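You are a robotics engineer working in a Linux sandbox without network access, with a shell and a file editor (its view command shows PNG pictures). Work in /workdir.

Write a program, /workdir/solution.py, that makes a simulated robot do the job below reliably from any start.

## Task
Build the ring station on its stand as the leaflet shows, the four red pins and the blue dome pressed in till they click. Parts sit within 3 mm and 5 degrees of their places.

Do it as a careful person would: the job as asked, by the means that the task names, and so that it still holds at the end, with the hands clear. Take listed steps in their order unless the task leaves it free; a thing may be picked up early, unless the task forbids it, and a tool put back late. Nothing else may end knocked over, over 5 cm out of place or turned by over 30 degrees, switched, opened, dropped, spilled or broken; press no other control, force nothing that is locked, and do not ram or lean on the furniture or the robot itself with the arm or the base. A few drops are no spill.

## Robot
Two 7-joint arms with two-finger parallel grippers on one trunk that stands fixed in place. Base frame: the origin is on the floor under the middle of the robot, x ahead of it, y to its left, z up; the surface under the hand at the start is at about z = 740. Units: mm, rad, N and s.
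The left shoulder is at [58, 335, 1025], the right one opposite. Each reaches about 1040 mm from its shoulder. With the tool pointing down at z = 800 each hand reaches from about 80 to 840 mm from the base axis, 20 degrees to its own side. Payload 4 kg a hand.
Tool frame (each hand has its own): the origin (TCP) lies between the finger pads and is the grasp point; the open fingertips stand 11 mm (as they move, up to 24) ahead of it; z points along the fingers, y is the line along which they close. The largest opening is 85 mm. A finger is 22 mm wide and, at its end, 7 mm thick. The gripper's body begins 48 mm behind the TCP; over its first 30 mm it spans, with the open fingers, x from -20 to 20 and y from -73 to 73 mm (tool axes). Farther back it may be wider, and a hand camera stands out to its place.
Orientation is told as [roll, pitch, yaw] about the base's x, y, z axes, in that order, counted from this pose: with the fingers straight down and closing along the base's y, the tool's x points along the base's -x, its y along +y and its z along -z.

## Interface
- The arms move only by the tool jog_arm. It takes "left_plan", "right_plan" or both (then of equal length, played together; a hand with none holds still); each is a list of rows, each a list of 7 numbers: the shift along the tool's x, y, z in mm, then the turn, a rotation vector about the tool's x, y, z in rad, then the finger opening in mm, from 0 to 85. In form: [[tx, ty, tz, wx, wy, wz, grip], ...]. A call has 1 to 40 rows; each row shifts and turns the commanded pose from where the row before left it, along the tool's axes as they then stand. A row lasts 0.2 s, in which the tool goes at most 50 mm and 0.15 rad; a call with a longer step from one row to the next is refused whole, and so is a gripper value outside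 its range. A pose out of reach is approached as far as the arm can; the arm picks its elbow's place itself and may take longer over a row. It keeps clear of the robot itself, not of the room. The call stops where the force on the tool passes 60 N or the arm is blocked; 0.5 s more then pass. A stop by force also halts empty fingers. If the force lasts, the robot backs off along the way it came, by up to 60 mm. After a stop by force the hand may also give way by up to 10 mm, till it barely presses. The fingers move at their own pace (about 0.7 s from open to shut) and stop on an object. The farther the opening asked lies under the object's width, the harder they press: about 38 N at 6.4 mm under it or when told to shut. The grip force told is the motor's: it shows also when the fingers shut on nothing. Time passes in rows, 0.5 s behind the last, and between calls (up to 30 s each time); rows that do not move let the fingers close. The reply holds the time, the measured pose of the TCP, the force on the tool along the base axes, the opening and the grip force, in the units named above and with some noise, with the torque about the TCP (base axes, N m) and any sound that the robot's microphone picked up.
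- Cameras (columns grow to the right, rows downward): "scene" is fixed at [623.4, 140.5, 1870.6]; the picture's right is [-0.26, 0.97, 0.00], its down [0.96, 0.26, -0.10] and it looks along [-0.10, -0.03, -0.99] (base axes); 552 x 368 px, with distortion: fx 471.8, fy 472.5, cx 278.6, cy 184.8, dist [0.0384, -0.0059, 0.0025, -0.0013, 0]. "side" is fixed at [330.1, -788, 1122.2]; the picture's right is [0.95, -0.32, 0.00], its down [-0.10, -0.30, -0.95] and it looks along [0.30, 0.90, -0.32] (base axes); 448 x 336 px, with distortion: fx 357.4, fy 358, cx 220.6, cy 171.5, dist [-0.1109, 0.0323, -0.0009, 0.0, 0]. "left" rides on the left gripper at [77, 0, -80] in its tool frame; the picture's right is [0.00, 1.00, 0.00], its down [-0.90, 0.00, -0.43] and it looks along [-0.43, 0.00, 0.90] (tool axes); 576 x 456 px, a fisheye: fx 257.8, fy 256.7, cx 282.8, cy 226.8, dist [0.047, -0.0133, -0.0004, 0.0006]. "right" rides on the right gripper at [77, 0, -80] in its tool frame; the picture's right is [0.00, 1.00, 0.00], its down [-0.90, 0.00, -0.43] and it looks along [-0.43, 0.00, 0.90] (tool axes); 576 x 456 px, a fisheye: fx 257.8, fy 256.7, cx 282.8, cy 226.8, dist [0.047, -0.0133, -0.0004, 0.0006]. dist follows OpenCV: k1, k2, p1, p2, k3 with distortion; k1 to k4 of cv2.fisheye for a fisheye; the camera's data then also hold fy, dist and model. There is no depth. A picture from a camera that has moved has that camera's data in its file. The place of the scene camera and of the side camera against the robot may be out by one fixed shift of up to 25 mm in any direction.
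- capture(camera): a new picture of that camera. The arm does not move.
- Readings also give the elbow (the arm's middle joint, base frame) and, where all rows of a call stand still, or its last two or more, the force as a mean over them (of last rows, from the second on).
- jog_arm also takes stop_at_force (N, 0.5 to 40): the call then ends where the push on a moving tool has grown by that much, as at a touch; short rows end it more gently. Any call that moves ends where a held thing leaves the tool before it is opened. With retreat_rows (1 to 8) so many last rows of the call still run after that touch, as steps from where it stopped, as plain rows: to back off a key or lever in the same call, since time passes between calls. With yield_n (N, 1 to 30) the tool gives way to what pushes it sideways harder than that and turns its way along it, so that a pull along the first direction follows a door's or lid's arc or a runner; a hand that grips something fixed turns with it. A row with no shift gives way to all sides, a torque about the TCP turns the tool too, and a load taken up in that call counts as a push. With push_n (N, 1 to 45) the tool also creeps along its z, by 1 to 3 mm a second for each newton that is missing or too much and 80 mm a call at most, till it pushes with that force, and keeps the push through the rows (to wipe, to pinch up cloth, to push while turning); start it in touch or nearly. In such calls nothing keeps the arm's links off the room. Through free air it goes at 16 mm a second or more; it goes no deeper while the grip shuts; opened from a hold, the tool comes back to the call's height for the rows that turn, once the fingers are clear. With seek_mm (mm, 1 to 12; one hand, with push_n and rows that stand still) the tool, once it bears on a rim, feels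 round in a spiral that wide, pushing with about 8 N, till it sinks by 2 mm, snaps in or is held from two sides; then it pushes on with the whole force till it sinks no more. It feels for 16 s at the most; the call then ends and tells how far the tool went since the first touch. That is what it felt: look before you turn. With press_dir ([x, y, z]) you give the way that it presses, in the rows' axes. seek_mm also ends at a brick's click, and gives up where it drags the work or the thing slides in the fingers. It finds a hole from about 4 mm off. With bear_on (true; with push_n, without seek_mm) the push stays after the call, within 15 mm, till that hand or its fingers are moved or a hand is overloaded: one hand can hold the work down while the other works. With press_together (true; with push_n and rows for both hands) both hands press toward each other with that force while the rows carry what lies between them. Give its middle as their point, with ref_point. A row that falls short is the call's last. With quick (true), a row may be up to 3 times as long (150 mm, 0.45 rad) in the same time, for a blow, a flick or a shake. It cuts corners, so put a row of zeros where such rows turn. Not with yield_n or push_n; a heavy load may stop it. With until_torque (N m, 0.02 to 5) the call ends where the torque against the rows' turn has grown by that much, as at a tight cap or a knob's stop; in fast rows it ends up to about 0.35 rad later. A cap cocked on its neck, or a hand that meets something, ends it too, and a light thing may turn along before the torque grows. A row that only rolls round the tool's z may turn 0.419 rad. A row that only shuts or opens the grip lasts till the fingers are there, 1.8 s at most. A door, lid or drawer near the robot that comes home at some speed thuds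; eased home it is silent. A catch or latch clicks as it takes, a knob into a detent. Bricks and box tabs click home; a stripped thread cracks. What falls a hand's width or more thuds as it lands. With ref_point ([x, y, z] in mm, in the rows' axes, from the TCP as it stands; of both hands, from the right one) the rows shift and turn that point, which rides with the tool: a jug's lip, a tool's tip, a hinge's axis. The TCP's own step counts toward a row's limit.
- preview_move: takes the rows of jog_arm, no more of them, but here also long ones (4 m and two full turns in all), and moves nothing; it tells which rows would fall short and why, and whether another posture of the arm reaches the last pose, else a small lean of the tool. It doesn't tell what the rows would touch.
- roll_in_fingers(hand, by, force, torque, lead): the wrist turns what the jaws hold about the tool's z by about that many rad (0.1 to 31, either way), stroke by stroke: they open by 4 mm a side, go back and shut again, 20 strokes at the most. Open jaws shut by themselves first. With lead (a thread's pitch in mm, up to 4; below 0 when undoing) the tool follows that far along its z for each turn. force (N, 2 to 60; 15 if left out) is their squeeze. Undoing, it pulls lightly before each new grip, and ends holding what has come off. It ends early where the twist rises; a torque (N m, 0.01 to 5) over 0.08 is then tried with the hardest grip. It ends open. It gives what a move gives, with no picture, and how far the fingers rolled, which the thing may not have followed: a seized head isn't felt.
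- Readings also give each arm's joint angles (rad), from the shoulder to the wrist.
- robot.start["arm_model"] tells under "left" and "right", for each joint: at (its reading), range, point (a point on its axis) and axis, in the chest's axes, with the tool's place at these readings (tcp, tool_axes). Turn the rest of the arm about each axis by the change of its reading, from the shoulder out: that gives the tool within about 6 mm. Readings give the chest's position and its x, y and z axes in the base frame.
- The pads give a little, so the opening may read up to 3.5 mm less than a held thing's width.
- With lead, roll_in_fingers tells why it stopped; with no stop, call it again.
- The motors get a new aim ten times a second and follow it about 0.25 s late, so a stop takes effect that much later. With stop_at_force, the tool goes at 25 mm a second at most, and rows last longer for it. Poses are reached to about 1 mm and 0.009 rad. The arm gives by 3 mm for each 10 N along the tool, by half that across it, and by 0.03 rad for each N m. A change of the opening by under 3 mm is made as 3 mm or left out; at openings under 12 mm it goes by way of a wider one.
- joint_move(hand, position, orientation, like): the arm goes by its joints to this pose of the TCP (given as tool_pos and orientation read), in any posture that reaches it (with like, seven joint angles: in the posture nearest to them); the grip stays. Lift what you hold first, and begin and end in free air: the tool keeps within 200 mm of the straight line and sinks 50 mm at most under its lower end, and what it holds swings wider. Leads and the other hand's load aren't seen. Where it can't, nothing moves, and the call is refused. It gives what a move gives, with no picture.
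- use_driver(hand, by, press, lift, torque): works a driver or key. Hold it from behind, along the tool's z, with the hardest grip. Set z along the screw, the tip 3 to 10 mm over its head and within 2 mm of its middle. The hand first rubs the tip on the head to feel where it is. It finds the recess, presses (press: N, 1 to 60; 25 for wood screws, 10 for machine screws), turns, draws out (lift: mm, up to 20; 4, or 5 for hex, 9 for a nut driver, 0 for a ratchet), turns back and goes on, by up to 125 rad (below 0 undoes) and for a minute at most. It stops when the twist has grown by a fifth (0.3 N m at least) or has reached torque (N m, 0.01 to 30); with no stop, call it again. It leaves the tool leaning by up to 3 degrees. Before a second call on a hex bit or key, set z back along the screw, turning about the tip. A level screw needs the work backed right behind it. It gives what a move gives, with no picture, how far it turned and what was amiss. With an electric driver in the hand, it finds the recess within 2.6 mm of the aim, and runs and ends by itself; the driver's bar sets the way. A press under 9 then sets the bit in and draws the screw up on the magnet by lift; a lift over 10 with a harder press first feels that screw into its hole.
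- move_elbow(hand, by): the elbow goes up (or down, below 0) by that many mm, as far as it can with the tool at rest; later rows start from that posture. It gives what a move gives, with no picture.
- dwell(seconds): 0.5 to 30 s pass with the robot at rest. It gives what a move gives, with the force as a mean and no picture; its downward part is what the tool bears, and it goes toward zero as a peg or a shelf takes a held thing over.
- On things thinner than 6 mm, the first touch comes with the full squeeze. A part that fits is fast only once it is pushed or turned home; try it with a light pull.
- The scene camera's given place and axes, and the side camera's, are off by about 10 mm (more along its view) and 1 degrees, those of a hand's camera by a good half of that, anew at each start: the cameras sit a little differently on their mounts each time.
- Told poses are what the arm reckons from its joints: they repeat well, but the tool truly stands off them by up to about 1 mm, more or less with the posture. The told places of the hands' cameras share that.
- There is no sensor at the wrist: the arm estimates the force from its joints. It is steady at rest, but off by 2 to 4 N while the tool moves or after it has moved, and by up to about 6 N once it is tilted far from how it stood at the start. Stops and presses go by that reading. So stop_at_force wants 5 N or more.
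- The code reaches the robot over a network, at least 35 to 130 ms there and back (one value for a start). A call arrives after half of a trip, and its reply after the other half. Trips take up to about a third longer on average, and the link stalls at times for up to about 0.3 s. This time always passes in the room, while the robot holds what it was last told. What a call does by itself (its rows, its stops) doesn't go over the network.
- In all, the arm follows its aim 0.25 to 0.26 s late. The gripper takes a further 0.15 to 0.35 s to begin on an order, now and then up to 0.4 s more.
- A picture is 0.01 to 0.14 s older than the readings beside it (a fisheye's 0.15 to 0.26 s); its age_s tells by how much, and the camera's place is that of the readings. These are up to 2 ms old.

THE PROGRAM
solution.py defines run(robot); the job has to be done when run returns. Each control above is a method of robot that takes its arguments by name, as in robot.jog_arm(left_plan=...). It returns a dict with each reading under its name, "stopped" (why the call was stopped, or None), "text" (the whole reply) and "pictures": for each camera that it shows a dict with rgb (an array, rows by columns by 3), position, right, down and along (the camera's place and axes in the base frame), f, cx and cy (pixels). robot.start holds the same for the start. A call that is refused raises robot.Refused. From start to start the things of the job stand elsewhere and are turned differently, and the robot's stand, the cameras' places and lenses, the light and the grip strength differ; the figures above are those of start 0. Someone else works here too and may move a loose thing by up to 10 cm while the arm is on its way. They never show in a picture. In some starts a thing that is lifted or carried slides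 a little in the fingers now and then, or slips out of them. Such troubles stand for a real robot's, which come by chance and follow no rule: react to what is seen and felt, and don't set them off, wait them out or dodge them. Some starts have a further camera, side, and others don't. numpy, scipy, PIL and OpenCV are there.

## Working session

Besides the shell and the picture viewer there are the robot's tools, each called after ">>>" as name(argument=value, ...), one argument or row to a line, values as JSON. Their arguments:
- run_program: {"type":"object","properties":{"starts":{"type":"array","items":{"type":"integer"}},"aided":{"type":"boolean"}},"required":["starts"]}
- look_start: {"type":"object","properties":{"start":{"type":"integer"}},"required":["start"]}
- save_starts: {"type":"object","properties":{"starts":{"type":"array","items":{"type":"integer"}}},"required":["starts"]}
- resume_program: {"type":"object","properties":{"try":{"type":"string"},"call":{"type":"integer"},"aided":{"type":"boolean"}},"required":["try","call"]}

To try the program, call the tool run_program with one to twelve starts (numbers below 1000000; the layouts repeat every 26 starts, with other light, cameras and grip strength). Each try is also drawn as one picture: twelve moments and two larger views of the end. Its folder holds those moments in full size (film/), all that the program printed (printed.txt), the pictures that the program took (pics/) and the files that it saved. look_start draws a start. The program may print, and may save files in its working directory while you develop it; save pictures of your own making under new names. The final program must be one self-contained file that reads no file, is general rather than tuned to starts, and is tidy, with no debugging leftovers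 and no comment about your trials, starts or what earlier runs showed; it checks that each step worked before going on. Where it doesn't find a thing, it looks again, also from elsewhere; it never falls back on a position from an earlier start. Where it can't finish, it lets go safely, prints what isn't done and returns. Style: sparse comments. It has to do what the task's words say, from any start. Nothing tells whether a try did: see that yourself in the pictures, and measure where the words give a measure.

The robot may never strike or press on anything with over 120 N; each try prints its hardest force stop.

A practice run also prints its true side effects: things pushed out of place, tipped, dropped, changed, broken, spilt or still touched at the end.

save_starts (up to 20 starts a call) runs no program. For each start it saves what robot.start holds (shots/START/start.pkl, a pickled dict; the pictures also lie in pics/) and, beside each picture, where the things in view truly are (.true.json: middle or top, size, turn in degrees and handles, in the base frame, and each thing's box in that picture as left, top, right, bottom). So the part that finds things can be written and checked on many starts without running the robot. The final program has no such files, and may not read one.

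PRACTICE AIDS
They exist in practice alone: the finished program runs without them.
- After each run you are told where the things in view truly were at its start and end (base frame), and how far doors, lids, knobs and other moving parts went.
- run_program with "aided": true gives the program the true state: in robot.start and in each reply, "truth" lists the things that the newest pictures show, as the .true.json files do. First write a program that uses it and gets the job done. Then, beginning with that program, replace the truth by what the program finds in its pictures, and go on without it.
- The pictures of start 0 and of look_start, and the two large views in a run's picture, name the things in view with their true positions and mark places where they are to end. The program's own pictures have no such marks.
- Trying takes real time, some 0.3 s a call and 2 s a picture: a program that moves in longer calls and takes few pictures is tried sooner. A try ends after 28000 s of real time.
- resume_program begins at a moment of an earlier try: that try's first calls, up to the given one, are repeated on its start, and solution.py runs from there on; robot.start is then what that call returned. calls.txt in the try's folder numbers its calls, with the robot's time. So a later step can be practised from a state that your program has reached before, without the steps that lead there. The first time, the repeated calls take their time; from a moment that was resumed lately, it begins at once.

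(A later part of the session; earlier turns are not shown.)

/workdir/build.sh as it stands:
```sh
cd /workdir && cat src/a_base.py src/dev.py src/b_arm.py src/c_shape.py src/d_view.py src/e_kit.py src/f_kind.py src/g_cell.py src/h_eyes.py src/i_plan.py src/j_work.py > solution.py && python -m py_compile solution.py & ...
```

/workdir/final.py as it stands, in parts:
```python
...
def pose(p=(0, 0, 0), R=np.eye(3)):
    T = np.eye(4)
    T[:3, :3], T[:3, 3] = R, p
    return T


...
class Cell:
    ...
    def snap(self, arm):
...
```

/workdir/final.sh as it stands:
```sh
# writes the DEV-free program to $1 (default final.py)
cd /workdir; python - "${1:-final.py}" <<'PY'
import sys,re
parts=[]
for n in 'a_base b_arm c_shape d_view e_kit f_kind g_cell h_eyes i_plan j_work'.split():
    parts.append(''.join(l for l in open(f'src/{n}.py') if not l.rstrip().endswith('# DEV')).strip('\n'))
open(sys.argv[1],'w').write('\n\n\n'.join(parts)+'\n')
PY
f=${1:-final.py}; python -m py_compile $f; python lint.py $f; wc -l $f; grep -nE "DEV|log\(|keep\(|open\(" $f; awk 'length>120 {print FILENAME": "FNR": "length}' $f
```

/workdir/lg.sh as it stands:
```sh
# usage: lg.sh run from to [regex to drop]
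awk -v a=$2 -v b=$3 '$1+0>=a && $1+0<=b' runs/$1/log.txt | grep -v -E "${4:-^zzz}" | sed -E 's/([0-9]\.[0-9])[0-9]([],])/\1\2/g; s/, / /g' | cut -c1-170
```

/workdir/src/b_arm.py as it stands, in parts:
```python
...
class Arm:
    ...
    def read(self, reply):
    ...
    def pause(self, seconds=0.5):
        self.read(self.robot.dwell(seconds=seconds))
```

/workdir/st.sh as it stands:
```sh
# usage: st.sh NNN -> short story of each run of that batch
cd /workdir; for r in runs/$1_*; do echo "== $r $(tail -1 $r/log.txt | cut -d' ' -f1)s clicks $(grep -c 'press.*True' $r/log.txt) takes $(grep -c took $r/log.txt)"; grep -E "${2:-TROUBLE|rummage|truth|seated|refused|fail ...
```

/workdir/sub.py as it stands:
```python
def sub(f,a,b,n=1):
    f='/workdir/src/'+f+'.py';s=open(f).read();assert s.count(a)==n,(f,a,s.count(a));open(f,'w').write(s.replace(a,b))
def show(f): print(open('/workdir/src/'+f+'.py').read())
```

```bash
cd /workdir && sh lg.sh 026_start138 655 745 "stand [0-9]|step|miss| hand " | cut -c1-170 | head -24; echo ....; sh lg.sh 026_start138 895 960 "stand [0-9]|step|miss| hand " | cut -c1-170 | head -12; echo ======; sh lg.sh 026_start136 185 240 "stand [0-9]|step|miss| hand " | cut -c1-170 | head -12;  echo ======; sh lg.sh 026_start142 166 220 "stand [0-9]|step|miss| hand " | cut -c1-170 | head -12
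```

```text
682 truth []
682 rummage red pin [(np.float64(0.7) [460.0 -1.0 747.0]) (np.float64(0.7) [460.0 -1.0 747.0]) (np.float64(0.7) [460.0 -1.0 747.0])]
682 found red pin [459.5 -0.5 746.9] 0.0
682 plan red pin left cost 0.66 g 6 from [474.9 -0.4 767.6] [-0.5 -0.0 -0.8] 25.75 to [724.9 158.9 833.4] [0.5 -0.5 -0.5] tilt 1.57
690 detour left [506.0 -0.3 813.0]
692 TROUBLE found no way to a pose
696 plan red pin right cost 0.68 g 6 from [474.9 -0.4 767.6] [-0.5 -0.0 -0.8] 25.75 to [617.3 147.5 832.7] [0.4 0.7 -0.5] tilt 1.57
701 detour right [506.0 -0.3 813.0]
707 TROUBLE found no way to a pose
711 plan red pin right cost 1.73 g 9 from [474.9 -0.4 767.6] [-0.5 -0.0 -0.8] 25.75 to [607.7 165.2 833.4] [0.8 0.0 -0.5] tilt 1.57
728  feel 8 [0.0 0.4 0.2] [0.8 0.9 0.5] False
729  took [-0.2 -0.2 -0.4] opening 14.1 [0.7 0.9 0.7]
....
897  press left [0.1 -0.0 -1.0] True -0.98 15.7
900 plan spoke cross left cost 1.07 g 0 from [625.5 493.9 773.5] [0.0 -0.0 -1.0] 28.0 to [642.9 98.6 806.1] [0.0 0.0 -1.0] tilt 0.0
910  lag [-0.9 1.9 -4.2] [0.8 0.4 1.5]
911  feel 8 [-1.1 1.8 -4.7] [0.8 0.5 1.6] False
912 TROUBLE the fingers met something at the spoke cross
937 truth []
937 rummage spoke cross [(np.float64(0.69) [655.0 494.0 755.0]) (np.float64(0.69) [655.0 494.0 755.0]) (np.float64(0.69) [655.0 495.0 755.0])]
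937 found spoke cross [654.7 494.0 754.5] 0.01
937 plan spoke cross left cost 1.07 g 0 from [625.1 494.0 774.2] [-0.0 0.0 -1.0] 28.0 to [642.9 98.6 806.1] [0.0 0.0 -1.0] tilt 0.0
956  feel 8 [-0.0 -0.1 1.5] [1.5 -0.1 1.2] False
958  took [0.2 -0.0 0.3] opening 15.6 [1.5 -0.2 1.5]
======
185 plan grey beam right cost 0.15 g 1 from [443.9 116.9 769.0] [0.1 0.0 -0.9] 28.9 to [566.9 105.4 806.5] [0.0 0.0 -1.0] tilt 0.0
200  feel 8 [0.5 0.3 0.2] [-1.3 -1.9 -0.6] False
202  took [-0.7 -0.9 -1.7] opening 0.0 [-1.3 -1.9 -0.8]
205 TROUBLE the fingers did not get hold of the grey beam
232 truth []
232 rummage grey beam [(np.float64(0.84) [418.0 181.0 745.0]) (np.float64(0.84) [418.0 181.0 745.0]) (np.float64(0.84) [418.0 181.0 745.0])]
======
167  feel 12 [-0.3 -0.0 -0.6] [-3.7 -1.2 3.6] False
170  placed 0.58 [0.2 0.2 -0.7 0.0 0.1 -0.4]
172 plan grey beam left cost 0.27 g 1 from [623.6 282.4 775.2] [-0.0 0.0 -1.0] 28.9 to [566.2 107.1 807.5] [0.0 0.0 -1.0] tilt 0.0
182  feel 8 [0.1 -0.0 0.1] [-0.8 -1.2 2.8] False
184  took [0.2 0.5 -0.1] opening 0.0 [-0.8 -1.1 2.7]
186 TROUBLE the fingers did not get hold of the grey beam
207 truth []
207 rummage grey beam [(np.float64(0.8) [536.0 292.0 756.0]) (np.float64(0.79) [536.0 292.0 756.0]) (np.float64(0.79) [536.0 292.0 756.0])]
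```

```bash
cd /workdir && python - <<'E'
import sys;sys.path.insert(0,'/workdir')
from sub import sub
sub('b_arm', '''        self.read(self.robot.dwell(seconds=seconds))
''', '''        self.read(self.robot.dwell(seconds=seconds))

    def settle(self):
        """Comes to rest in free air; further moves count from where the hand then truly is."""
        self.pause()
        self.aim = pose(self.at[:3, 3], self.aim[:3, :3])
''')
sub('g_cell', '''    def snap(self, arm):
        arm.pause()
''', '''    def snap(self, arm):
        arm.settle()
''')
sub('j_work', '''        arm.pause()
        free = arm.force[2]
''', '''        arm.settle()
        free = arm.force[2]
''')
sub('j_work', "        beyond, leeway = (7, 5) if kind.proud else (1, 3)\n", "        beyond, leeway = 7 if kind.proud else 1, 5 if kind.clicks else 3\n")
E
grep -n "def pause" -A8 src/b_arm.py; sh final.sh; sh build.sh; grep -h " placed " runs/026_*/log.txt | wc -l; grep -h "wiggle" runs/026_*/log.txt | wc -l; grep -h "press " runs/026_*/log.txt | awk '{print $(NF-2)}' | sort | uniq -c;  grep -h "press " runs/026_*/log.txt | awk '{print $NF}' | sort -n | sed -n '1p;30p;$p'
```

```text
152:    def pause(self, seconds=0.5):
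153-        self.read(self.robot.dwell(seconds=seconds))
154-
155-    def settle(self):
156-        """Comes to rest in free air; further moves count from where the hand then truly is."""
157-        self.pause()
158-        self.aim = pose(self.at[:3, 3], self.aim[:3, :3])
159-
160-
once: ['run']
unused shifted_poses {'row'}
1949 final.py
421:        red, green, blue = np.log(sample(self.rgb, pixels) + 8).T
2041 solution.py
132
7
     60 True
14.2
15.5
18.8
```

>>> run_program(
  starts=[144,145,146,147,148,149,150,151,152,153,154,155],
)

```text
start 144: the program ran to its end; ended at 1015 s after 584 calls; force stops 0; side effects: ring spokes is still touched; picture: runs/027_start144/film.png
truly, at the start (base frame, mm): grey curved beam middle [527.0, 327.0, 755.0], turned 176.0 degrees; white curved beam middle [557.0, -160.0, 756.0], turned 87.0 degrees; grey curved beam middle [632.0, 338.0, 755.0], turned 82.0 degrees; white curved beam middle [532.0, 165.0, 756.0], turned 102.0 degrees; grey curved beam middle [548.0, 501.0, 755.0], turned 79.0 degrees; white curved beam middle [708.0, -78.0, 756.0], turned 165.0 degrees; grey curved beam middle [781.0, 293.0, 755.0], turned -93.0 degrees; white curved beam middle [854.0, -217.0, 753.0], turned -36.0 degrees; spoke cross middle [782.0, 497.0, 756.0], turned -50.0 degrees; striped drum middle [710.0, 360.0, 762.0], turned -99.0 degrees; red pin middle [492.0, -218.0, 747.0], turned 151.0 degrees; red pin middle [662.0, -231.0, 756.0], turned 108.0 degrees; red pin middle [505.0, -168.0, 747.0], turned -112.0 degrees; red pin middle [635.0, -365.0, 747.0], turned 84.0 degrees; blue dome middle [605.0, -315.0, 760.0], turned 93.0 degrees; project board middle [678.0, 100.0, 762.0], turned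 -90.0 degrees
truly, at the end (base frame, mm): grey curved beam middle [584.0, 34.0, 787.0], turned 33.0 degrees; white curved beam middle [608.0, -92.0, 801.0], turned 169.0 degrees; grey curved beam middle [564.0, -62.0, 787.0], turned 123.0 degrees; white curved beam middle [636.0, 44.0, 801.0], turned -12.0 degrees; grey curved beam middle [680.0, 15.0, 787.0], turned -56.0 degrees; white curved beam middle [554.0, -10.0, 801.0], turned 78.0 degrees; grey curved beam middle [660.0, -82.0, 787.0], turned -147.0 degrees; white curved beam middle [690.0, -38.0, 801.0], turned -102.0 degrees; spoke cross middle [331.0, 397.0, 886.0], turned -61.0 degrees; striped drum middle [710.0, 360.0, 762.0], turned -99.0 degrees; red pin middle [591.0, 51.0, 796.0], turned -37.0 degrees; red pin middle [696.0, 7.0, 796.0], turned 69.0 degrees; red pin middle [652.0, -97.0, 796.0], turned -158.0 degrees; red pin middle [548.0, -54.0, 796.0], turned -169.0 degrees; blue dome middle [605.0, -315.0, 760.0], turned 93.0 degrees
Traceback (most recent call last):
  File "solution.py", line 2034, in run
    builder.build()
    ~~~~~~~~~~~~~^^
  File "solution.py", line 2005, in build
    raise trouble or Trouble(f"the {before[0].name} could not be brought to its place")
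  File "solution.py", line 2008, in build
    self.recover()
    ~~~~~~~~~~~~^^
  File "solution.py", line 1975, in recover
    self.set_down(end, True)
    ~~~~~~~~~~~~~^^^^^^^^^^^
  File "solution.py", line 1947, in set_down
    self.travel(arm, raised(lying @ inv(arm.held), 25))
    ~~~~~~~~~~~^^^^^^^^^^^^^^^^^^^^^^^^^^^^^^^^^^^^^^^^
  File "solution.py", line 1086, in travel
    self.travel(arm, T, False)
    ~~~~~~~~~~~^^^^^^^^^^^^^^^
  File "solution.py", line 1083, in travel
    raise Trouble("found no way to a pose")
<run_path>.Trouble: found no way to a pose
Stopped (Trouble: found no way to a pose). Not in place: 1 x spoke cross, 1 x drum, 1 x blue dome.
while clearing the hands: found no way to a pose

start 145: the program ran to its end; ended at 977 s after 597 calls; force stops 0; side effects: none; picture: runs/027_start145/film.png
truly, at the start (base frame, mm): grey curved beam middle [577.0, 251.0, 755.0], turned 125.0 degrees; white curved beam middle [460.0, -75.0, 753.0], turned -64.0 degrees; grey curved beam middle [472.0, 217.0, 754.0], turned -84.0 degrees; white curved beam middle [556.0, -251.0, 756.0], turned -135.0 degrees; grey curved beam middle [667.0, 191.0, 755.0], turned -89.0 degrees; white curved beam middle [667.0, -193.0, 756.0], turned -89.0 degrees; grey curved beam middle [731.0, 193.0, 755.0], turned -93.0 degrees; white curved beam middle [735.0, -176.0, 756.0], turned -73.0 degrees; spoke cross middle [720.0, 431.0, 755.0], turned -73.0 degrees; striped drum middle [503.0, 375.0, 762.0], turned -81.0 degrees; red pin middle [548.0, -143.0, 756.0], turned 65.0 degrees; red pin middle [522.0, -378.0, 756.0], turned 124.0 degrees; red pin middle [790.0, -375.0, 747.0], turned -20.0 degrees; red pin middle [451.0, -267.0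, 747.0], turned 111.0 degrees; blue dome middle [684.0, -403.0, 760.0], turned 150.0 degrees; project board middle [628.0, 0.0, 762.0], turned -90.0 degrees
truly, at the end (base frame, mm): grey curved beam middle [574.0, -49.0, 787.0], turned 135.0 degrees; white curved beam middle [623.0, 69.0, 801.0], turned 0.0 degrees; grey curved beam middle [672.0, -50.0, 787.0], turned -135.0 degrees; white curved beam middle [623.0, -70.0, 801.0], turned 180.0 degrees; grey curved beam middle [672.0, 48.0, 787.0], turned -45.0 degrees; white curved beam middle [692.0, -1.0, 801.0], turned -90.0 degrees; grey curved beam middle [574.0, 49.0, 787.0], turned 45.0 degrees; white curved beam middle [553.0, 0.0, 801.0], turned 90.0 degrees; spoke cross middle [623.0, -1.0, 788.0], turned -90.0 degrees; striped drum middle [623.0, -1.0, 807.0], turned -104.0 degrees; red pin middle [689.0, 44.0, 796.0], turned -111.0 degrees; red pin middle [667.0, -67.0, 796.0], turned -109.0 degrees; red pin middle [578.0, 66.0, 796.0], turned -148.0 degrees; red pin middle [556.0, -45.0, 796.0], turned 59.0 degrees; blue dome middle [623.0, 0.0, 831.0], turned -99.0 degrees

start 146: the program ran to its end; ended at 1091 s after 665 calls; force stops 0; side effects: none; picture: runs/027_start146/film.png
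truly, at the start (base frame, mm): grey curved beam middle [539.0, 139.0, 755.0], turned -87.0 degrees; white curved beam middle [561.0, -271.0, 756.0], turned -64.0 degrees; grey curved beam middle [603.0, 144.0, 755.0], turned -92.0 degrees; white curved beam middle [581.0, -485.0, 754.0], turned -87.0 degrees; grey curved beam middle [335.0, 94.0, 746.0], turned -92.0 degrees; white curved beam middle [699.0, -231.0, 756.0], turned -162.0 degrees; grey curved beam middle [687.0, 128.0, 755.0], turned -64.0 degrees; white curved beam middle [886.0, -345.0, 747.0], turned 33.0 degrees; spoke cross middle [725.0, 303.0, 756.0], turned 178.0 degrees; striped drum middle [554.0, 381.0, 759.0], turned -125.0 degrees; red pin middle [455.0, -176.0, 747.0], turned -160.0 degrees; red pin middle [492.0, -336.0, 756.0], turned 45.0 degrees; red pin middle [451.0, -250.0, 747.0], turned -170.0 degrees; red pin middle [756.0, -137.0, 756.0], turned 8.0 degrees; blue dome middle [504.0, -382.0, 760.0], turned 110.0 degrees; project board middle [628.0, -50.0, 762.0], turned -90.0 degrees
truly, at the end (base frame, mm): grey curved beam middle [672.0, -1.0, 787.0], turned -45.0 degrees; white curved beam middle [553.0, -50.0, 801.0], turned 90.0 degrees; grey curved beam middle [573.0, -99.0, 787.0], turned 135.0 degrees; white curved beam middle [623.0, 20.0, 801.0], turned 0.0 degrees; grey curved beam middle [672.0, -99.0, 787.0], turned -135.0 degrees; white curved beam middle [623.0, -119.0, 801.0], turned -180.0 degrees; grey curved beam middle [574.0, -1.0, 787.0], turned 45.0 degrees; white curved beam middle [692.0, -50.0, 801.0], turned -90.0 degrees; spoke cross middle [622.0, -49.0, 788.0], turned 180.0 degrees; striped drum middle [622.0, -50.0, 807.0], turned 98.0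 degrees; red pin middle [578.0, 17.0, 796.0], turned 161.0 degrees; red pin middle [667.0, -116.0, 796.0], turned 176.0 degrees; red pin middle [689.0, -5.0, 796.0], turned 168.0 degrees; red pin middle [556.0, -94.0, 796.0], turned 116.0 degrees; blue dome middle [623.0, -50.0, 831.0], turned 133.0 degrees

start 147: the program ran to its end; ended at 1185 s after 675 calls; force stops 0; side effects: none; picture: runs/027_start147/film.png
truly, at the start (base frame, mm): grey curved beam middle [548.0, 401.0, 755.0], turned 105.0 degrees; white curved beam middle [539.0, -145.0, 756.0], turned -87.0 degrees; grey curved beam middle [421.0, 152.0, 746.0], turned 136.0 degrees; white curved beam middle [596.0, -167.0, 756.0], turned 86.0 degrees; grey curved beam middle [667.0, 241.0, 755.0], turned -89.0 degrees; white curved beam middle [667.0, -143.0, 756.0], turned -89.0 degrees; grey curved beam middle [731.0, 243.0, 755.0], turned -93.0 degrees; white curved beam middle [731.0, -141.0, 756.0], turned -93.0 degrees; spoke cross middle [759.0, 431.0, 756.0], turned -88.0 degrees; striped drum middle [466.0, 303.0, 758.0], turned 143.0 degrees; red pin middle [797.0, -235.0, 747.0], turned -7.0 degrees; red pin middle [530.0, -308.0, 756.0], turned -44.0 degrees; red pin middle [477.0, -147.0, 756.0], turned -154.0 degrees; red pin middle [437.0, -216.0, 747.0], turned -12.0 degrees; blue dome middle [507.0, -354.0, 760.0], turned -22.0 degrees; project board middle [628.0, 50.0, 762.0], turned -90.0 degrees
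truly, at the end (base frame, mm): grey curved beam middle [672.0, 1.0, 787.0], turned -135.0 degrees; white curved beam middle [623.0, 119.0, 801.0], turned 0.0 degrees; grey curved beam middle [574.0, 1.0, 787.0], turned 135.0 degrees; white curved beam middle [693.0, 50.0, 801.0], turned -90.0 degrees; grey curved beam middle [672.0, 99.0, 787.0], turned -45.0 degrees; white curved beam middle [554.0, 50.0, 801.0], turned 90.0 degrees; grey curved beam middle [574.0, 99.0, 787.0], turned 45.0 degrees; white curved beam middle [623.0, -19.0, 801.0], turned 180.0 degrees; spoke cross middle [623.0, 50.0, 788.0], turned -90.0 degrees; striped drum middle [623.0, 50.0, 807.0], turned 157.0 degrees; red pin middle [557.0, 5.0, 796.0], turned -148.0 degrees; red pin middle [578.0, 116.0, 796.0], turned 95.0 degrees; red pin middle [668.0, -16.0, 796.0], turned -72.0 degrees; red pin middle [690.0, 95.0, 796.0], turned 106.0 degrees; blue dome middle [623.0, 50.0, 831.0], turned 0.0 degrees

start 148: the program ran to its end; ended at 958 s after 610 calls; force stops 0; side effects: none; picture: runs/027_start148/film.png
truly, at the start (base frame, mm): grey curved beam middle [468.0, 301.0, 752.0], turned 86.0 degrees; white curved beam middle [474.0, -247.0, 756.0], turned 32.0 degrees; grey curved beam middle [494.0, 24.0, 755.0], turned 92.0 degrees; white curved beam middle [603.0, -190.0, 756.0], turned -92.0 degrees; grey curved beam middle [667.0, 191.0, 755.0], turned -89.0 degrees; white curved beam middle [737.0, -221.0, 756.0], turned 93.0 degrees; grey curved beam middle [731.0, 193.0, 755.0], turned -93.0 degrees; white curved beam middle [907.0, -343.0, 747.0], turned 125.0 degrees; spoke cross middle [723.0, 356.0, 756.0], turned 80.0 degrees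; striped drum middle [526.0, 167.0, 762.0], turned 170.0 degrees; red pin middle [761.0, 19.0, 756.0], turned 116.0 degrees; red pin middle [638.0, -299.0, 756.0], turned 167.0 degrees; red pin middle [485.0, -350.0, 756.0], turned -32.0 degrees; red pin middle [611.0, -354.0, 756.0], turned 97.0 degrees; blue dome middle [731.0, -462.0, 751.0], turned 3.0 degrees; project board middle [628.0, 0.0, 762.0], turned -90.0 degrees
truly, at the end (base frame, mm): grey curved beam middle [673.0, -51.0, 787.0], turned -135.0 degrees; white curved beam middle [693.0, -2.0, 801.0], turned -90.0 degrees; grey curved beam middle [574.0, -50.0, 787.0], turned 134.0 degrees; white curved beam middle [623.0, -71.0, 801.0], turned 180.0 degrees; grey curved beam middle [575.0, 48.0, 787.0], turned 45.0 degrees; white curved beam middle [554.0, -1.0, 801.0], turned 90.0 degrees; grey curved beam middle [673.0, 47.0, 787.0], turned -45.0 degrees; white curved beam middle [624.0, 68.0, 801.0], turned 0.0 degrees; spoke cross middle [624.0, -2.0, 788.0], turned 90.0 degrees; striped drum middle [624.0, -2.0, 807.0], turned 168.0 degrees; red pin middle [668.0, -68.0, 796.0], turned -109.0 degrees; red pin middle [690.0, 43.0, 796.0], turned -132.0 degrees; red pin middle [557.0, -46.0, 796.0], turned 108.0 degrees; red pin middle [579.0, 65.0, 796.0], turned 70.0 degrees; blue dome middle [624.0, -2.0, 831.0], turned 43.0 degrees

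start 149: the program ran to its end; ended at 994 s after 608 calls; force stops 0; side effects: none; picture: runs/027_start149/film.png
truly, at the start (base frame, mm): grey curved beam middle [412.0, -8.0, 746.0], turned -62.0 degrees; white curved beam middle [666.0, -474.0, 755.0], turned -24.0 degrees; grey curved beam middle [603.0, 144.0, 755.0], turned -92.0 degrees; white curved beam middle [616.0, -303.0, 756.0], turned 91.0 degrees; grey curved beam middle [667.0, 141.0, 755.0], turned -89.0 degrees; white curved beam middle [667.0, -243.0, 756.0], turned -89.0 degrees; grey curved beam middle [731.0, 143.0, 755.0], turned -93.0 degrees; white curved beam middle [731.0, -241.0, 756.0], turned -93.0 degrees; spoke cross middle [744.0, 360.0, 756.0], turned -139.0 degrees; striped drum middle [551.0, 367.0, 762.0], turned -43.0 degrees; red pin middle [492.0, -371.0, 756.0], turned 35.0 degrees; red pin middle [826.0, -311.0, 747.0], turned 26.0 degrees; red pin middle [830.0, -430.0, 747.0], turned -27.0 degrees; red pin middle [779.0, -458.0, 751.0], turned 20.0 degrees; blue dome middle [537.0, -439.0, 760.0], turned -47.0 degrees; project board middle [628.0, -50.0, 762.0], turned -90.0 degrees
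truly, at the end (base frame, mm): grey curved beam middle [672.0, -1.0, 787.0], turned -45.0 degrees; white curved beam middle [623.0, 19.0, 801.0], turned 0.0 degrees; grey curved beam middle [672.0, -99.0, 787.0], turned -135.0 degrees; white curved beam middle [554.0, -50.0, 801.0], turned 90.0 degrees; grey curved beam middle [574.0, -1.0, 787.0], turned 45.0 degrees; white curved beam middle [692.0, -50.0, 801.0], turned -90.0 degrees; grey curved beam middle [574.0, -99.0, 787.0], turned 135.0 degrees; white curved beam middle [623.0, -119.0, 801.0], turned -180.0 degrees; spoke cross middle [623.0, -50.0, 788.0], turned -180.0 degrees; striped drum middle [623.0, -50.0, 807.0], turned -88.0 degrees; red pin middle [557.0, -95.0, 796.0], turned 114.0 degrees; red pin middle [578.0, 16.0, 796.0], turned 72.0 degrees; red pin middle [668.0, -116.0, 796.0], turned -70.0 degrees; red pin middle [689.0, -5.0, 796.0], turned 145.0 degrees; blue dome middle [623.0, -50.0, 831.0], turned -5.0 degrees

start 150: the program ran to its end; ended at 955 s after 568 calls; force stops 0; side effects: none; picture: runs/027_start150/film.png
truly, at the start (base frame, mm): grey curved beam middle [567.0, 400.0, 755.0], turned -162.0 degrees; white curved beam middle [524.0, -53.0, 756.0], turned -11.0 degrees; grey curved beam middle [469.0, 59.0, 746.0], turned 87.0 degrees; white curved beam middle [653.0, -90.0, 756.0], turned -92.0 degrees; grey curved beam middle [472.0, 254.0, 746.0], turned -71.0 degrees; white curved beam middle [717.0, -93.0, 756.0], turned -89.0 degrees; grey curved beam middle [747.0, 277.0, 755.0], turned 159.0 degrees; white curved beam middle [664.0, -337.0, 752.0], turned 5.0 degrees; spoke cross middle [749.0, 480.0, 756.0], turned -162.0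 degrees; striped drum middle [541.0, 482.0, 762.0], turned -21.0 degrees; red pin middle [855.0, -225.0, 747.0], turned -70.0 degrees; red pin middle [829.0, -310.0, 756.0], turned 63.0 degrees; red pin middle [799.0, -122.0, 756.0], turned -138.0 degrees; red pin middle [670.0, -210.0, 756.0], turned 79.0 degrees; blue dome middle [570.0, -153.0, 760.0], turned -80.0 degrees; ring stand middle [673.0, 100.0, 788.0], turned -90.0 degrees
truly, at the end (base frame, mm): grey curved beam middle [625.0, 50.0, 787.0], turned 135.0 degrees; white curved beam middle [673.0, 169.0, 801.0], turned 0.0 degrees; grey curved beam middle [723.0, 50.0, 787.0], turned -135.0 degrees; white curved beam middle [604.0, 99.0, 801.0], turned 90.0 degrees; grey curved beam middle [723.0, 148.0, 787.0], turned -45.0 degrees; white curved beam middle [674.0, 30.0, 801.0], turned -180.0 degrees; grey curved beam middle [624.0, 148.0, 787.0], turned 45.0 degrees; white curved beam middle [743.0, 100.0, 801.0], turned -90.0 degrees; spoke cross middle [674.0, 99.0, 788.0], turned -180.0 degrees; striped drum middle [673.0, 99.0, 807.0], turned -67.0 degrees; red pin middle [740.0, 144.0, 796.0], turned 146.0 degrees; red pin middle [718.0, 33.0, 796.0], turned 148.0 degrees; red pin middle [629.0, 165.0, 796.0], turned 64.0 degrees; red pin middle [607.0, 54.0, 796.0], turned -108.0 degrees; blue dome middle [673.0, 99.0, 831.0], turned -56.0 degrees

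start 151: the program ran to its end; ended at 930 s after 560 calls; force stops 0; side effects: none; picture: runs/027_start151/film.png
truly, at the start (base frame, mm): grey curved beam middle [577.0, 190.0, 755.0], turned 132.0 degrees; white curved beam middle [539.0, -245.0, 756.0], turned -87.0 degrees; grey curved beam middle [380.0, 90.0, 746.0], turned -36.0 degrees; white curved beam middle [464.0, -88.0, 753.0], turned -107.0 degrees; grey curved beam middle [667.0, 141.0, 755.0], turned -89.0 degrees; white curved beam middle [694.0, -541.0, 747.0], turned 19.0 degrees; grey curved beam middle [731.0, 143.0, 755.0], turned -93.0 degrees; white curved beam middle [697.0, -217.0, 756.0], turned 46.0 degrees; spoke cross middle [750.0, 365.0, 756.0], turned -122.0 degrees; striped drum middle [508.0, 354.0, 762.0], turned -168.0 degrees; red pin middle [512.0, -373.0, 756.0], turned 172.0 degrees; red pin middle [475.0, -236.0, 751.0], turned -150.0 degrees; red pin middle [595.0, -321.0, 756.0], turned 118.0 degrees; red pin middle [758.0, -385.0, 756.0], turned 175.0 degrees; blue dome middle [624.0, -437.0, 760.0], turned 141.0 degrees; project board middle [628.0, -50.0, 762.0], turned -90.0 degrees
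truly, at the end (base frame, mm): grey curved beam middle [574.0, -99.0, 787.0], turned 135.0 degrees; white curved beam middle [623.0, -119.0, 801.0], turned 180.0 degrees; grey curved beam middle [673.0, -99.0, 787.0], turned -135.0 degrees; white curved beam middle [624.0, 19.0, 801.0], turned -1.0 degrees; grey curved beam middle [575.0, 0.0, 787.0], turned 45.0 degrees; white curved beam middle [693.0, -50.0, 801.0], turned -90.0 degrees; grey curved beam middle [673.0, -1.0, 787.0], turned -45.0 degrees; white curved beam middle [554.0, -49.0, 801.0], turned 90.0 degrees; spoke cross middle [624.0, -50.0, 788.0], turned -90.0 degrees; striped drum middle [624.0, -51.0, 807.0], turned 147.0 degrees; red pin middle [690.0, -6.0, 796.0], turned 165.0 degrees; red pin middle [557.0, -94.0, 796.0], turned 70.0 degrees; red pin middle [668.0, -117.0, 796.0], turned -124.0 degrees; red pin middle [580.0, 17.0, 796.0], turned 117.0 degrees; blue dome middle [624.0, -50.0, 831.0], turned -176.0 degrees

start 152: the program ran to its end; ended at 918 s after 549 calls; force stops 0; side effects: none; picture: runs/027_start152/film.png
truly, at the start (base frame, mm): grey curved beam middle [539.0, 289.0, 755.0], turned -87.0 degrees; white curved beam middle [465.0, -173.0, 754.0], turned -76.0 degrees; grey curved beam middle [603.0, 294.0, 755.0], turned -92.0 degrees; white curved beam middle [603.0, -90.0, 756.0], turned -92.0 degrees; grey curved beam middle [667.0, 291.0, 755.0], turned -89.0 degrees; white curved beam middle [542.0, -183.0, 756.0], turned 87.0 degrees; grey curved beam middle [731.0, 293.0, 755.0], turned -93.0 degrees; white curved beam middle [818.0, -223.0, 753.0], turned 12.0 degrees; spoke cross middle [664.0, 510.0, 756.0], turned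 -148.0 degrees; striped drum middle [497.0, 400.0, 762.0], turned -72.0 degrees; red pin middle [520.0, -299.0, 756.0], turned 156.0 degrees; red pin middle [755.0, -295.0, 756.0], turned -170.0 degrees; red pin middle [669.0, -332.0, 747.0], turned -81.0 degrees; red pin middle [609.0, -226.0, 756.0], turned 100.0 degrees; blue dome middle [622.0, -316.0, 760.0], turned -115.0 degrees; project board middle [628.0, 100.0, 762.0], turned -90.0 degrees
truly, at the end (base frame, mm): grey curved beam middle [673.0, 149.0, 787.0], turned -45.0 degrees; white curved beam middle [693.0, 100.0, 801.0], turned -90.0 degrees; grey curved beam middle [673.0, 51.0, 787.0], turned -136.0 degrees; white curved beam middle [555.0, 100.0, 801.0], turned 90.0 degrees; grey curved beam middle [575.0, 150.0, 787.0], turned 45.0 degrees; white curved beam middle [623.0, 31.0, 801.0], turned 180.0 degrees; grey curved beam middle [575.0, 51.0, 787.0], turned 135.0 degrees; white curved beam middle [624.0, 170.0, 801.0], turned 0.0 degrees; spoke cross middle [624.0, 100.0, 788.0], turned 180.0 degrees; striped drum middle [624.0, 100.0, 807.0], turned -95.0 degrees; red pin middle [557.0, 56.0, 796.0], turned -49.0 degrees; red pin middle [668.0, 34.0, 796.0], turned -124.0 degrees; red pin middle [579.0, 167.0, 796.0], turned -176.0 degrees; red pin middle [690.0, 145.0, 796.0], turned -131.0 degrees; blue dome middle [624.0, 100.0, 831.0], turned 178.0 degrees

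start 153: the program ran to its end; ended at 1153 s after 684 calls; force stops 0; side effects: none; picture: runs/027_start153/film.png
truly, at the start (base frame, mm): grey curved beam middle [477.0, 105.0, 751.0], turned -172.0 degrees; white curved beam middle [589.0, -95.0, 756.0], turned -87.0 degrees; grey curved beam middle [825.0, 459.0, 755.0], turned -108.0 degrees; white curved beam middle [702.0, -138.0, 756.0], turned -95.0 degrees; grey curved beam middle [704.0, 314.0, 755.0], turned 74.0 degrees; white curved beam middle [502.0, -4.0, 752.0], turned 55.0 degrees; grey curved beam middle [781.0, 293.0, 755.0], turned -93.0 degrees; white curved beam middle [781.0, -91.0, 756.0], turned -93.0 degrees; spoke cross middle [668.0, 490.0, 756.0], turned 20.0 degrees; striped drum middle [467.0, 237.0, 753.0], turned 73.0 degrees; red pin middle [669.0, -293.0, 756.0], turned -130.0 degrees; red pin middle [764.0, -316.0, 753.0], turned -118.0 degrees; red pin middle [749.0, -333.0, 750.0], turned -93.0 degrees; red pin middle [815.0, 26.0, 756.0], turned 103.0 degrees; blue dome middle [585.0, -265.0, 760.0], turned 171.0 degrees; ring stand middle [673.0, 100.0, 788.0], turned -90.0 degrees
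truly, at the end (base frame, mm): grey curved beam middle [625.0, 149.0, 787.0], turned 45.0 degrees; white curved beam middle [674.0, 31.0, 801.0], turned -180.0 degrees; grey curved beam middle [723.0, 51.0, 787.0], turned -135.0 degrees; white curved beam middle [605.0, 100.0, 801.0], turned 90.0 degrees; grey curved beam middle [625.0, 51.0, 787.0], turned 135.0 degrees; white curved beam middle [674.0, 170.0, 801.0], turned 0.0 degrees; grey curved beam middle [723.0, 150.0, 787.0], turned -45.0 degrees; white curved beam middle [743.0, 101.0, 801.0], turned -90.0 degrees; spoke cross middle [674.0, 100.0, 788.0], turned 0.0 degrees; striped drum middle [674.0, 101.0, 807.0], turned 74.0 degrees; red pin middle [608.0, 56.0, 796.0], turned -108.0 degrees; red pin middle [719.0, 34.0, 796.0], turned 144.0 degrees; red pin middle [740.0, 145.0, 796.0], turned 147.0 degrees; red pin middle [629.0, 167.0, 796.0], turned 84.0 degrees; blue dome middle [674.0, 100.0, 831.0], turned -8.0 degrees

start 154: the program ran to its end; ended at 996 s after 616 calls; force stops 0; side effects: none; picture: runs/027_start154/film.png
truly, at the start (base frame, mm): grey curved beam middle [539.0, 139.0, 755.0], turned -87.0 degrees; white curved beam middle [447.0, -32.0, 753.0], turned -17.0 degrees; grey curved beam middle [417.0, 184.0, 746.0], turned -130.0 degrees; white curved beam middle [469.0, -260.0, 753.0], turned 91.0 degrees; grey curved beam middle [667.0, 141.0, 755.0], turned -89.0 degrees; white curved beam middle [581.0, -258.0, 756.0], turned 22.0 degrees; grey curved beam middle [737.0, 179.0, 755.0], turned 109.0 degrees; white curved beam middle [814.0, -406.0, 752.0], turned -137.0 degrees; spoke cross middle [736.0, 368.0, 756.0], turned 36.0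 degrees; striped drum middle [490.0, 312.0, 762.0], turned 115.0 degrees; red pin middle [621.0, -197.0, 756.0], turned 100.0 degrees; red pin middle [715.0, -461.0, 756.0], turned -118.0 degrees; red pin middle [637.0, -468.0, 752.0], turned -92.0 degrees; red pin middle [757.0, -267.0, 756.0], turned 93.0 degrees; blue dome middle [514.0, -406.0, 760.0], turned 39.0 degrees; project board middle [628.0, -50.0, 762.0], turned -90.0 degrees
truly, at the end (base frame, mm): grey curved beam middle [673.0, -99.0, 787.0], turned -135.0 degrees; white curved beam middle [624.0, -120.0, 801.0], turned 180.0 degrees; grey curved beam middle [673.0, -1.0, 787.0], turned -45.0 degrees; white curved beam middle [554.0, -50.0, 801.0], turned 90.0 degrees; grey curved beam middle [574.0, -1.0, 787.0], turned 45.0 degrees; white curved beam middle [623.0, 19.0, 801.0], turned 0.0 degrees; grey curved beam middle [574.0, -99.0, 787.0], turned 135.0 degrees; white curved beam middle [693.0, -50.0, 801.0], turned -90.0 degrees; spoke cross middle [624.0, -50.0, 788.0], turned 0.0 degrees; striped drum middle [624.0, -50.0, 807.0], turned 69.0 degrees; red pin middle [690.0, -5.0, 796.0], turned 169.0 degrees; red pin middle [579.0, 16.0, 796.0], turned -168.0 degrees; red pin middle [557.0, -95.0, 796.0], turned 106.0 degrees; red pin middle [668.0, -117.0, 796.0], turned 86.0 degrees; blue dome middle [623.0, -50.0, 831.0], turned 9.0 degrees

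start 155: the program ran to its end; ended at 967 s after 600 calls; force stops 0; side effects: none; picture: runs/027_start155/film.png
truly, at the start (base frame, mm): grey curved beam middle [487.0, 247.0, 755.0], turned -19.0 degrees; white curved beam middle [539.0, -95.0, 756.0], turned -87.0 degrees; grey curved beam middle [575.0, 401.0, 755.0], turned 168.0 degrees; white curved beam middle [611.0, -297.0, 756.0], turned -125.0 degrees; grey curved beam middle [667.0, 291.0, 755.0], turned -89.0 degrees; white curved beam middle [428.0, -84.0, 747.0], turned -148.0 degrees; grey curved beam middle [501.0, 505.0, 755.0], turned -11.0 degrees; white curved beam middle [419.0, 53.0, 747.0], turned -74.0 degrees; spoke cross middle [757.0, 459.0, 756.0], turned 21.0 degrees; striped drum middle [427.0, 331.0, 753.0], turned -131.0 degrees; red pin middle [525.0, -241.0, 756.0], turned -160.0 degrees; red pin middle [739.0, -59.0, 756.0], turned -179.0 degrees; red pin middle [751.0, -314.0, 756.0], turned -84.0 degrees; red pin middle [742.0, -151.0, 756.0], turned -169.0 degrees; blue dome middle [785.0, -224.0, 758.0], turned -169.0 degrees; project board middle [628.0, 100.0, 762.0], turned -90.0 degrees
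truly, at the end (base frame, mm): grey curved beam middle [673.0, 149.0, 787.0], turned -45.0 degrees; white curved beam middle [693.0, 100.0, 801.0], turned -90.0 degrees; grey curved beam middle [575.0, 51.0, 787.0], turned 135.0 degrees; white curved beam middle [554.0, 100.0, 801.0], turned 90.0 degrees; grey curved beam middle [673.0, 51.0, 787.0], turned -135.0 degrees; white curved beam middle [624.0, 30.0, 801.0], turned -180.0 degrees; grey curved beam middle [575.0, 149.0, 787.0], turned 45.0 degrees; white curved beam middle [624.0, 169.0, 801.0], turned 0.0 degrees; spoke cross middle [624.0, 100.0, 788.0], turned 0.0 degrees; striped drum middle [624.0, 99.0, 807.0], turned -157.0 degrees; red pin middle [690.0, 145.0, 796.0], turned -173.0 degrees; red pin middle [669.0, 34.0, 796.0], turned -132.0 degrees; red pin middle [557.0, 55.0, 796.0], turned -115.0 degrees; red pin middle [579.0, 166.0, 796.0], turned -175.0 degrees; blue dome middle [624.0, 100.0, 831.0], turned -83.0 degrees
```

```bash
cd /workdir && W=110 sh st.sh 027 "TROUBLE" | awk '/^==/{n=0} n++<7'; grep -n -E "press " runs/027_start144/log.txt | tail -1; T=$(grep -E "press " runs/027_start144/log.txt | tail -1 | cut -d' ' -f1); sh lg.sh 027_start144 $T $((T+130)) | cut -c1-170 | head -48
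```

```text
== runs/027_start144 1015s clicks 4 takes 16
322 TROUBLE the white beam does not lie as expected
959 TROUBLE the spoke cross did not go onto its place
968 TROUBLE found no way to a pose
970 TROUBLE found no way to a pose
973 TROUBLE found no way to a pose
975 TROUBLE found no way to a pose
== runs/027_start145 977s clicks 5 takes 18
681 TROUBLE the fingers did not get hold of the red pin
== runs/027_start146 1090s clicks 5 takes 20
167 TROUBLE the fingers met something at the grey beam
290 TROUBLE the grey beam slipped out of the fingers
== runs/027_start147 1185s clicks 5 takes 19
538 TROUBLE the red pin slipped out of the fingers
678 TROUBLE found no way to a pose
684 TROUBLE found no way to a pose
702 TROUBLE the red pin does not lie as expected
860 TROUBLE the red pin slipped out of the fingers
1052 TROUBLE the drum slipped out of the fingers
== runs/027_start148 958s clicks 5 takes 19
836 TROUBLE the spoke cross does not lie as expected
== runs/027_start149 994s clicks 5 takes 19
225 TROUBLE the grey beam does not lie as expected
== runs/027_start150 955s clicks 5 takes 18
== runs/027_start151 930s clicks 5 takes 17
== runs/027_start152 918s clicks 5 takes 17
== runs/027_start153 1153s clicks 5 takes 20
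780 TROUBLE the red pin does not lie as expected
898 TROUBLE the red pin did not go onto its place
== runs/027_start154 996s clicks 5 takes 19
668 TROUBLE the red pin slipped out of the fingers
880 TROUBLE the blue dome slipped out of the fingers
== runs/027_start155 967s clicks 5 takes 19
120 TROUBLE the fingers did not get hold of the grey beam
260:864  press left [0.1, -0.03, -1.0] True 0.33 15.2
864    step [-1.0 1.3 -12.1] [0.2 -0.0 0.3] 15.2 []
864  press left [0.1 -0.0 -1.0] True 0.33 15.2
868 plan spoke cross left cost 1.49 g 2 from [757.3 474.6 776.3] [0.2 0.1 -0.9] 28.0 to [640.1 98.9 808.0] [0.3 0.0 -0.9] tilt 0.0
880  feel 8 [-0.1 0.6 0.1] [1.8 2.6 1.1] False
882  took [-0.4 0.2 0.0] opening 15.7 [1.6 2.6 0.9]
886  hand 0.2 337 [-2.5 0.9 1.1 -0.1 -3.0 2.6]
886   slid spoke cross 0.08 0.57 [-21.6 -0.8 22.5 0.3 -75.3 -2.3] apart 40.8
886  stand 0.07 1049 [-3.8 2.9 0.3 -0.0 -0.0 -0.5]
886  stand far 0.59 1259 [-35.4 -86.4 0.2 -0.2 -0.1 -10.4]
886  miss [-23.9 -88.7 -34.7 -3.7 -74.6 -12.7]
893  hand 0.79 368 [0.6 0.1 -0.1 -0.1 0.6 -0.0]
893  stand 0.13 644 [-7.3 -0.8 0.1 -0.0 -0.1 -0.4]
893  stand far 0.62 940 [-12.2 -37.2 0.9 -0.3 0.1 -10.5]
893  miss [-10.5 -35.2 -47.9 0.0 0.2 -9.8]
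898  hand 0.8 368 [0.6 0.1 0.0 -0.1 0.6 0.2]
898  stand 0.69 654 [0.2 0.1 0.5 -0.1 0.1 0.7]
898  miss [-0.0 0.0 -51.3 0.0 0.2 0.5]
907  lag [0.6 -1.1 -4.9] [0.9 2.1 11.3]
908  feel 12 [0.6 -1.1 -4.9] [1.0 2.0 11.2] False
913  wiggle [-0.6 1.1 4.9] [1.7 0.6 9.2] None
917  hand 0.8 368 [0.6 0.2 -0.0 -0.3 0.6 0.5]
917  stand 0.69 655 [-1.2 0.4 0.7 -0.0 0.1 0.0]
917  miss [0.3 -1.1 -51.3 -0.4 -0.4 0.6]
920  hand 0.79 368 [0.6 0.3 -0.0 -0.3 0.6 0.6]
920  stand 0.69 631 [-0.2 -0.2 0.5 -0.1 0.0 0.7]
920  miss [-0.3 -0.0 -51.6 0.2 0.4 0.5]
929  feel 12 [0.3 -0.5 -4.8] [1.7 1.6 4.0] True
934  wiggle [-0.3 0.4 -0.2] [2.4 1.0 9.9] None
938  hand 0.79 369 [0.6 0.4 0.0 -0.4 0.5 0.9]
938  stand 0.69 647 [-1.3 0.4 0.5 -0.0 0.0 -0.1]
938  miss [0.3 0.0 -51.6 0.0 -0.4 0.1]
941  hand 0.78 369 [0.6 0.4 -0.0 -0.4 0.5 1.0]
941  stand 0.69 653 [0.0 -0.2 0.3 -0.0 0.1 0.0]
941  miss [0.2 0.1 -51.2 -0.0 0.5 0.2]
950  lag [0.9 -0.3 -4.9] [3.0 1.5 9.9]
951  feel 12 [0.9 -0.2 -4.9] [3.0 1.5 9.7] False
956  wiggle [-0.8 0.3 4.9] [3.4 0.4 9.6] None
959 TROUBLE the spoke cross did not go onto its place
961 detour left [429.9 -96.6 790.1]
968 TROUBLE found no way to a pose
969 detour left [429.9 -96.6 790.1]
970 TROUBLE found no way to a pose
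972 detour left [429.9 -96.6 790.1]
973 TROUBLE found no way to a pose
974 detour left [429.9 -96.6 790.1]
975 TROUBLE found no way to a pose
977 detour left [429.9 -96.6 790.1]
978 TROUBLE found no way to a pose
```

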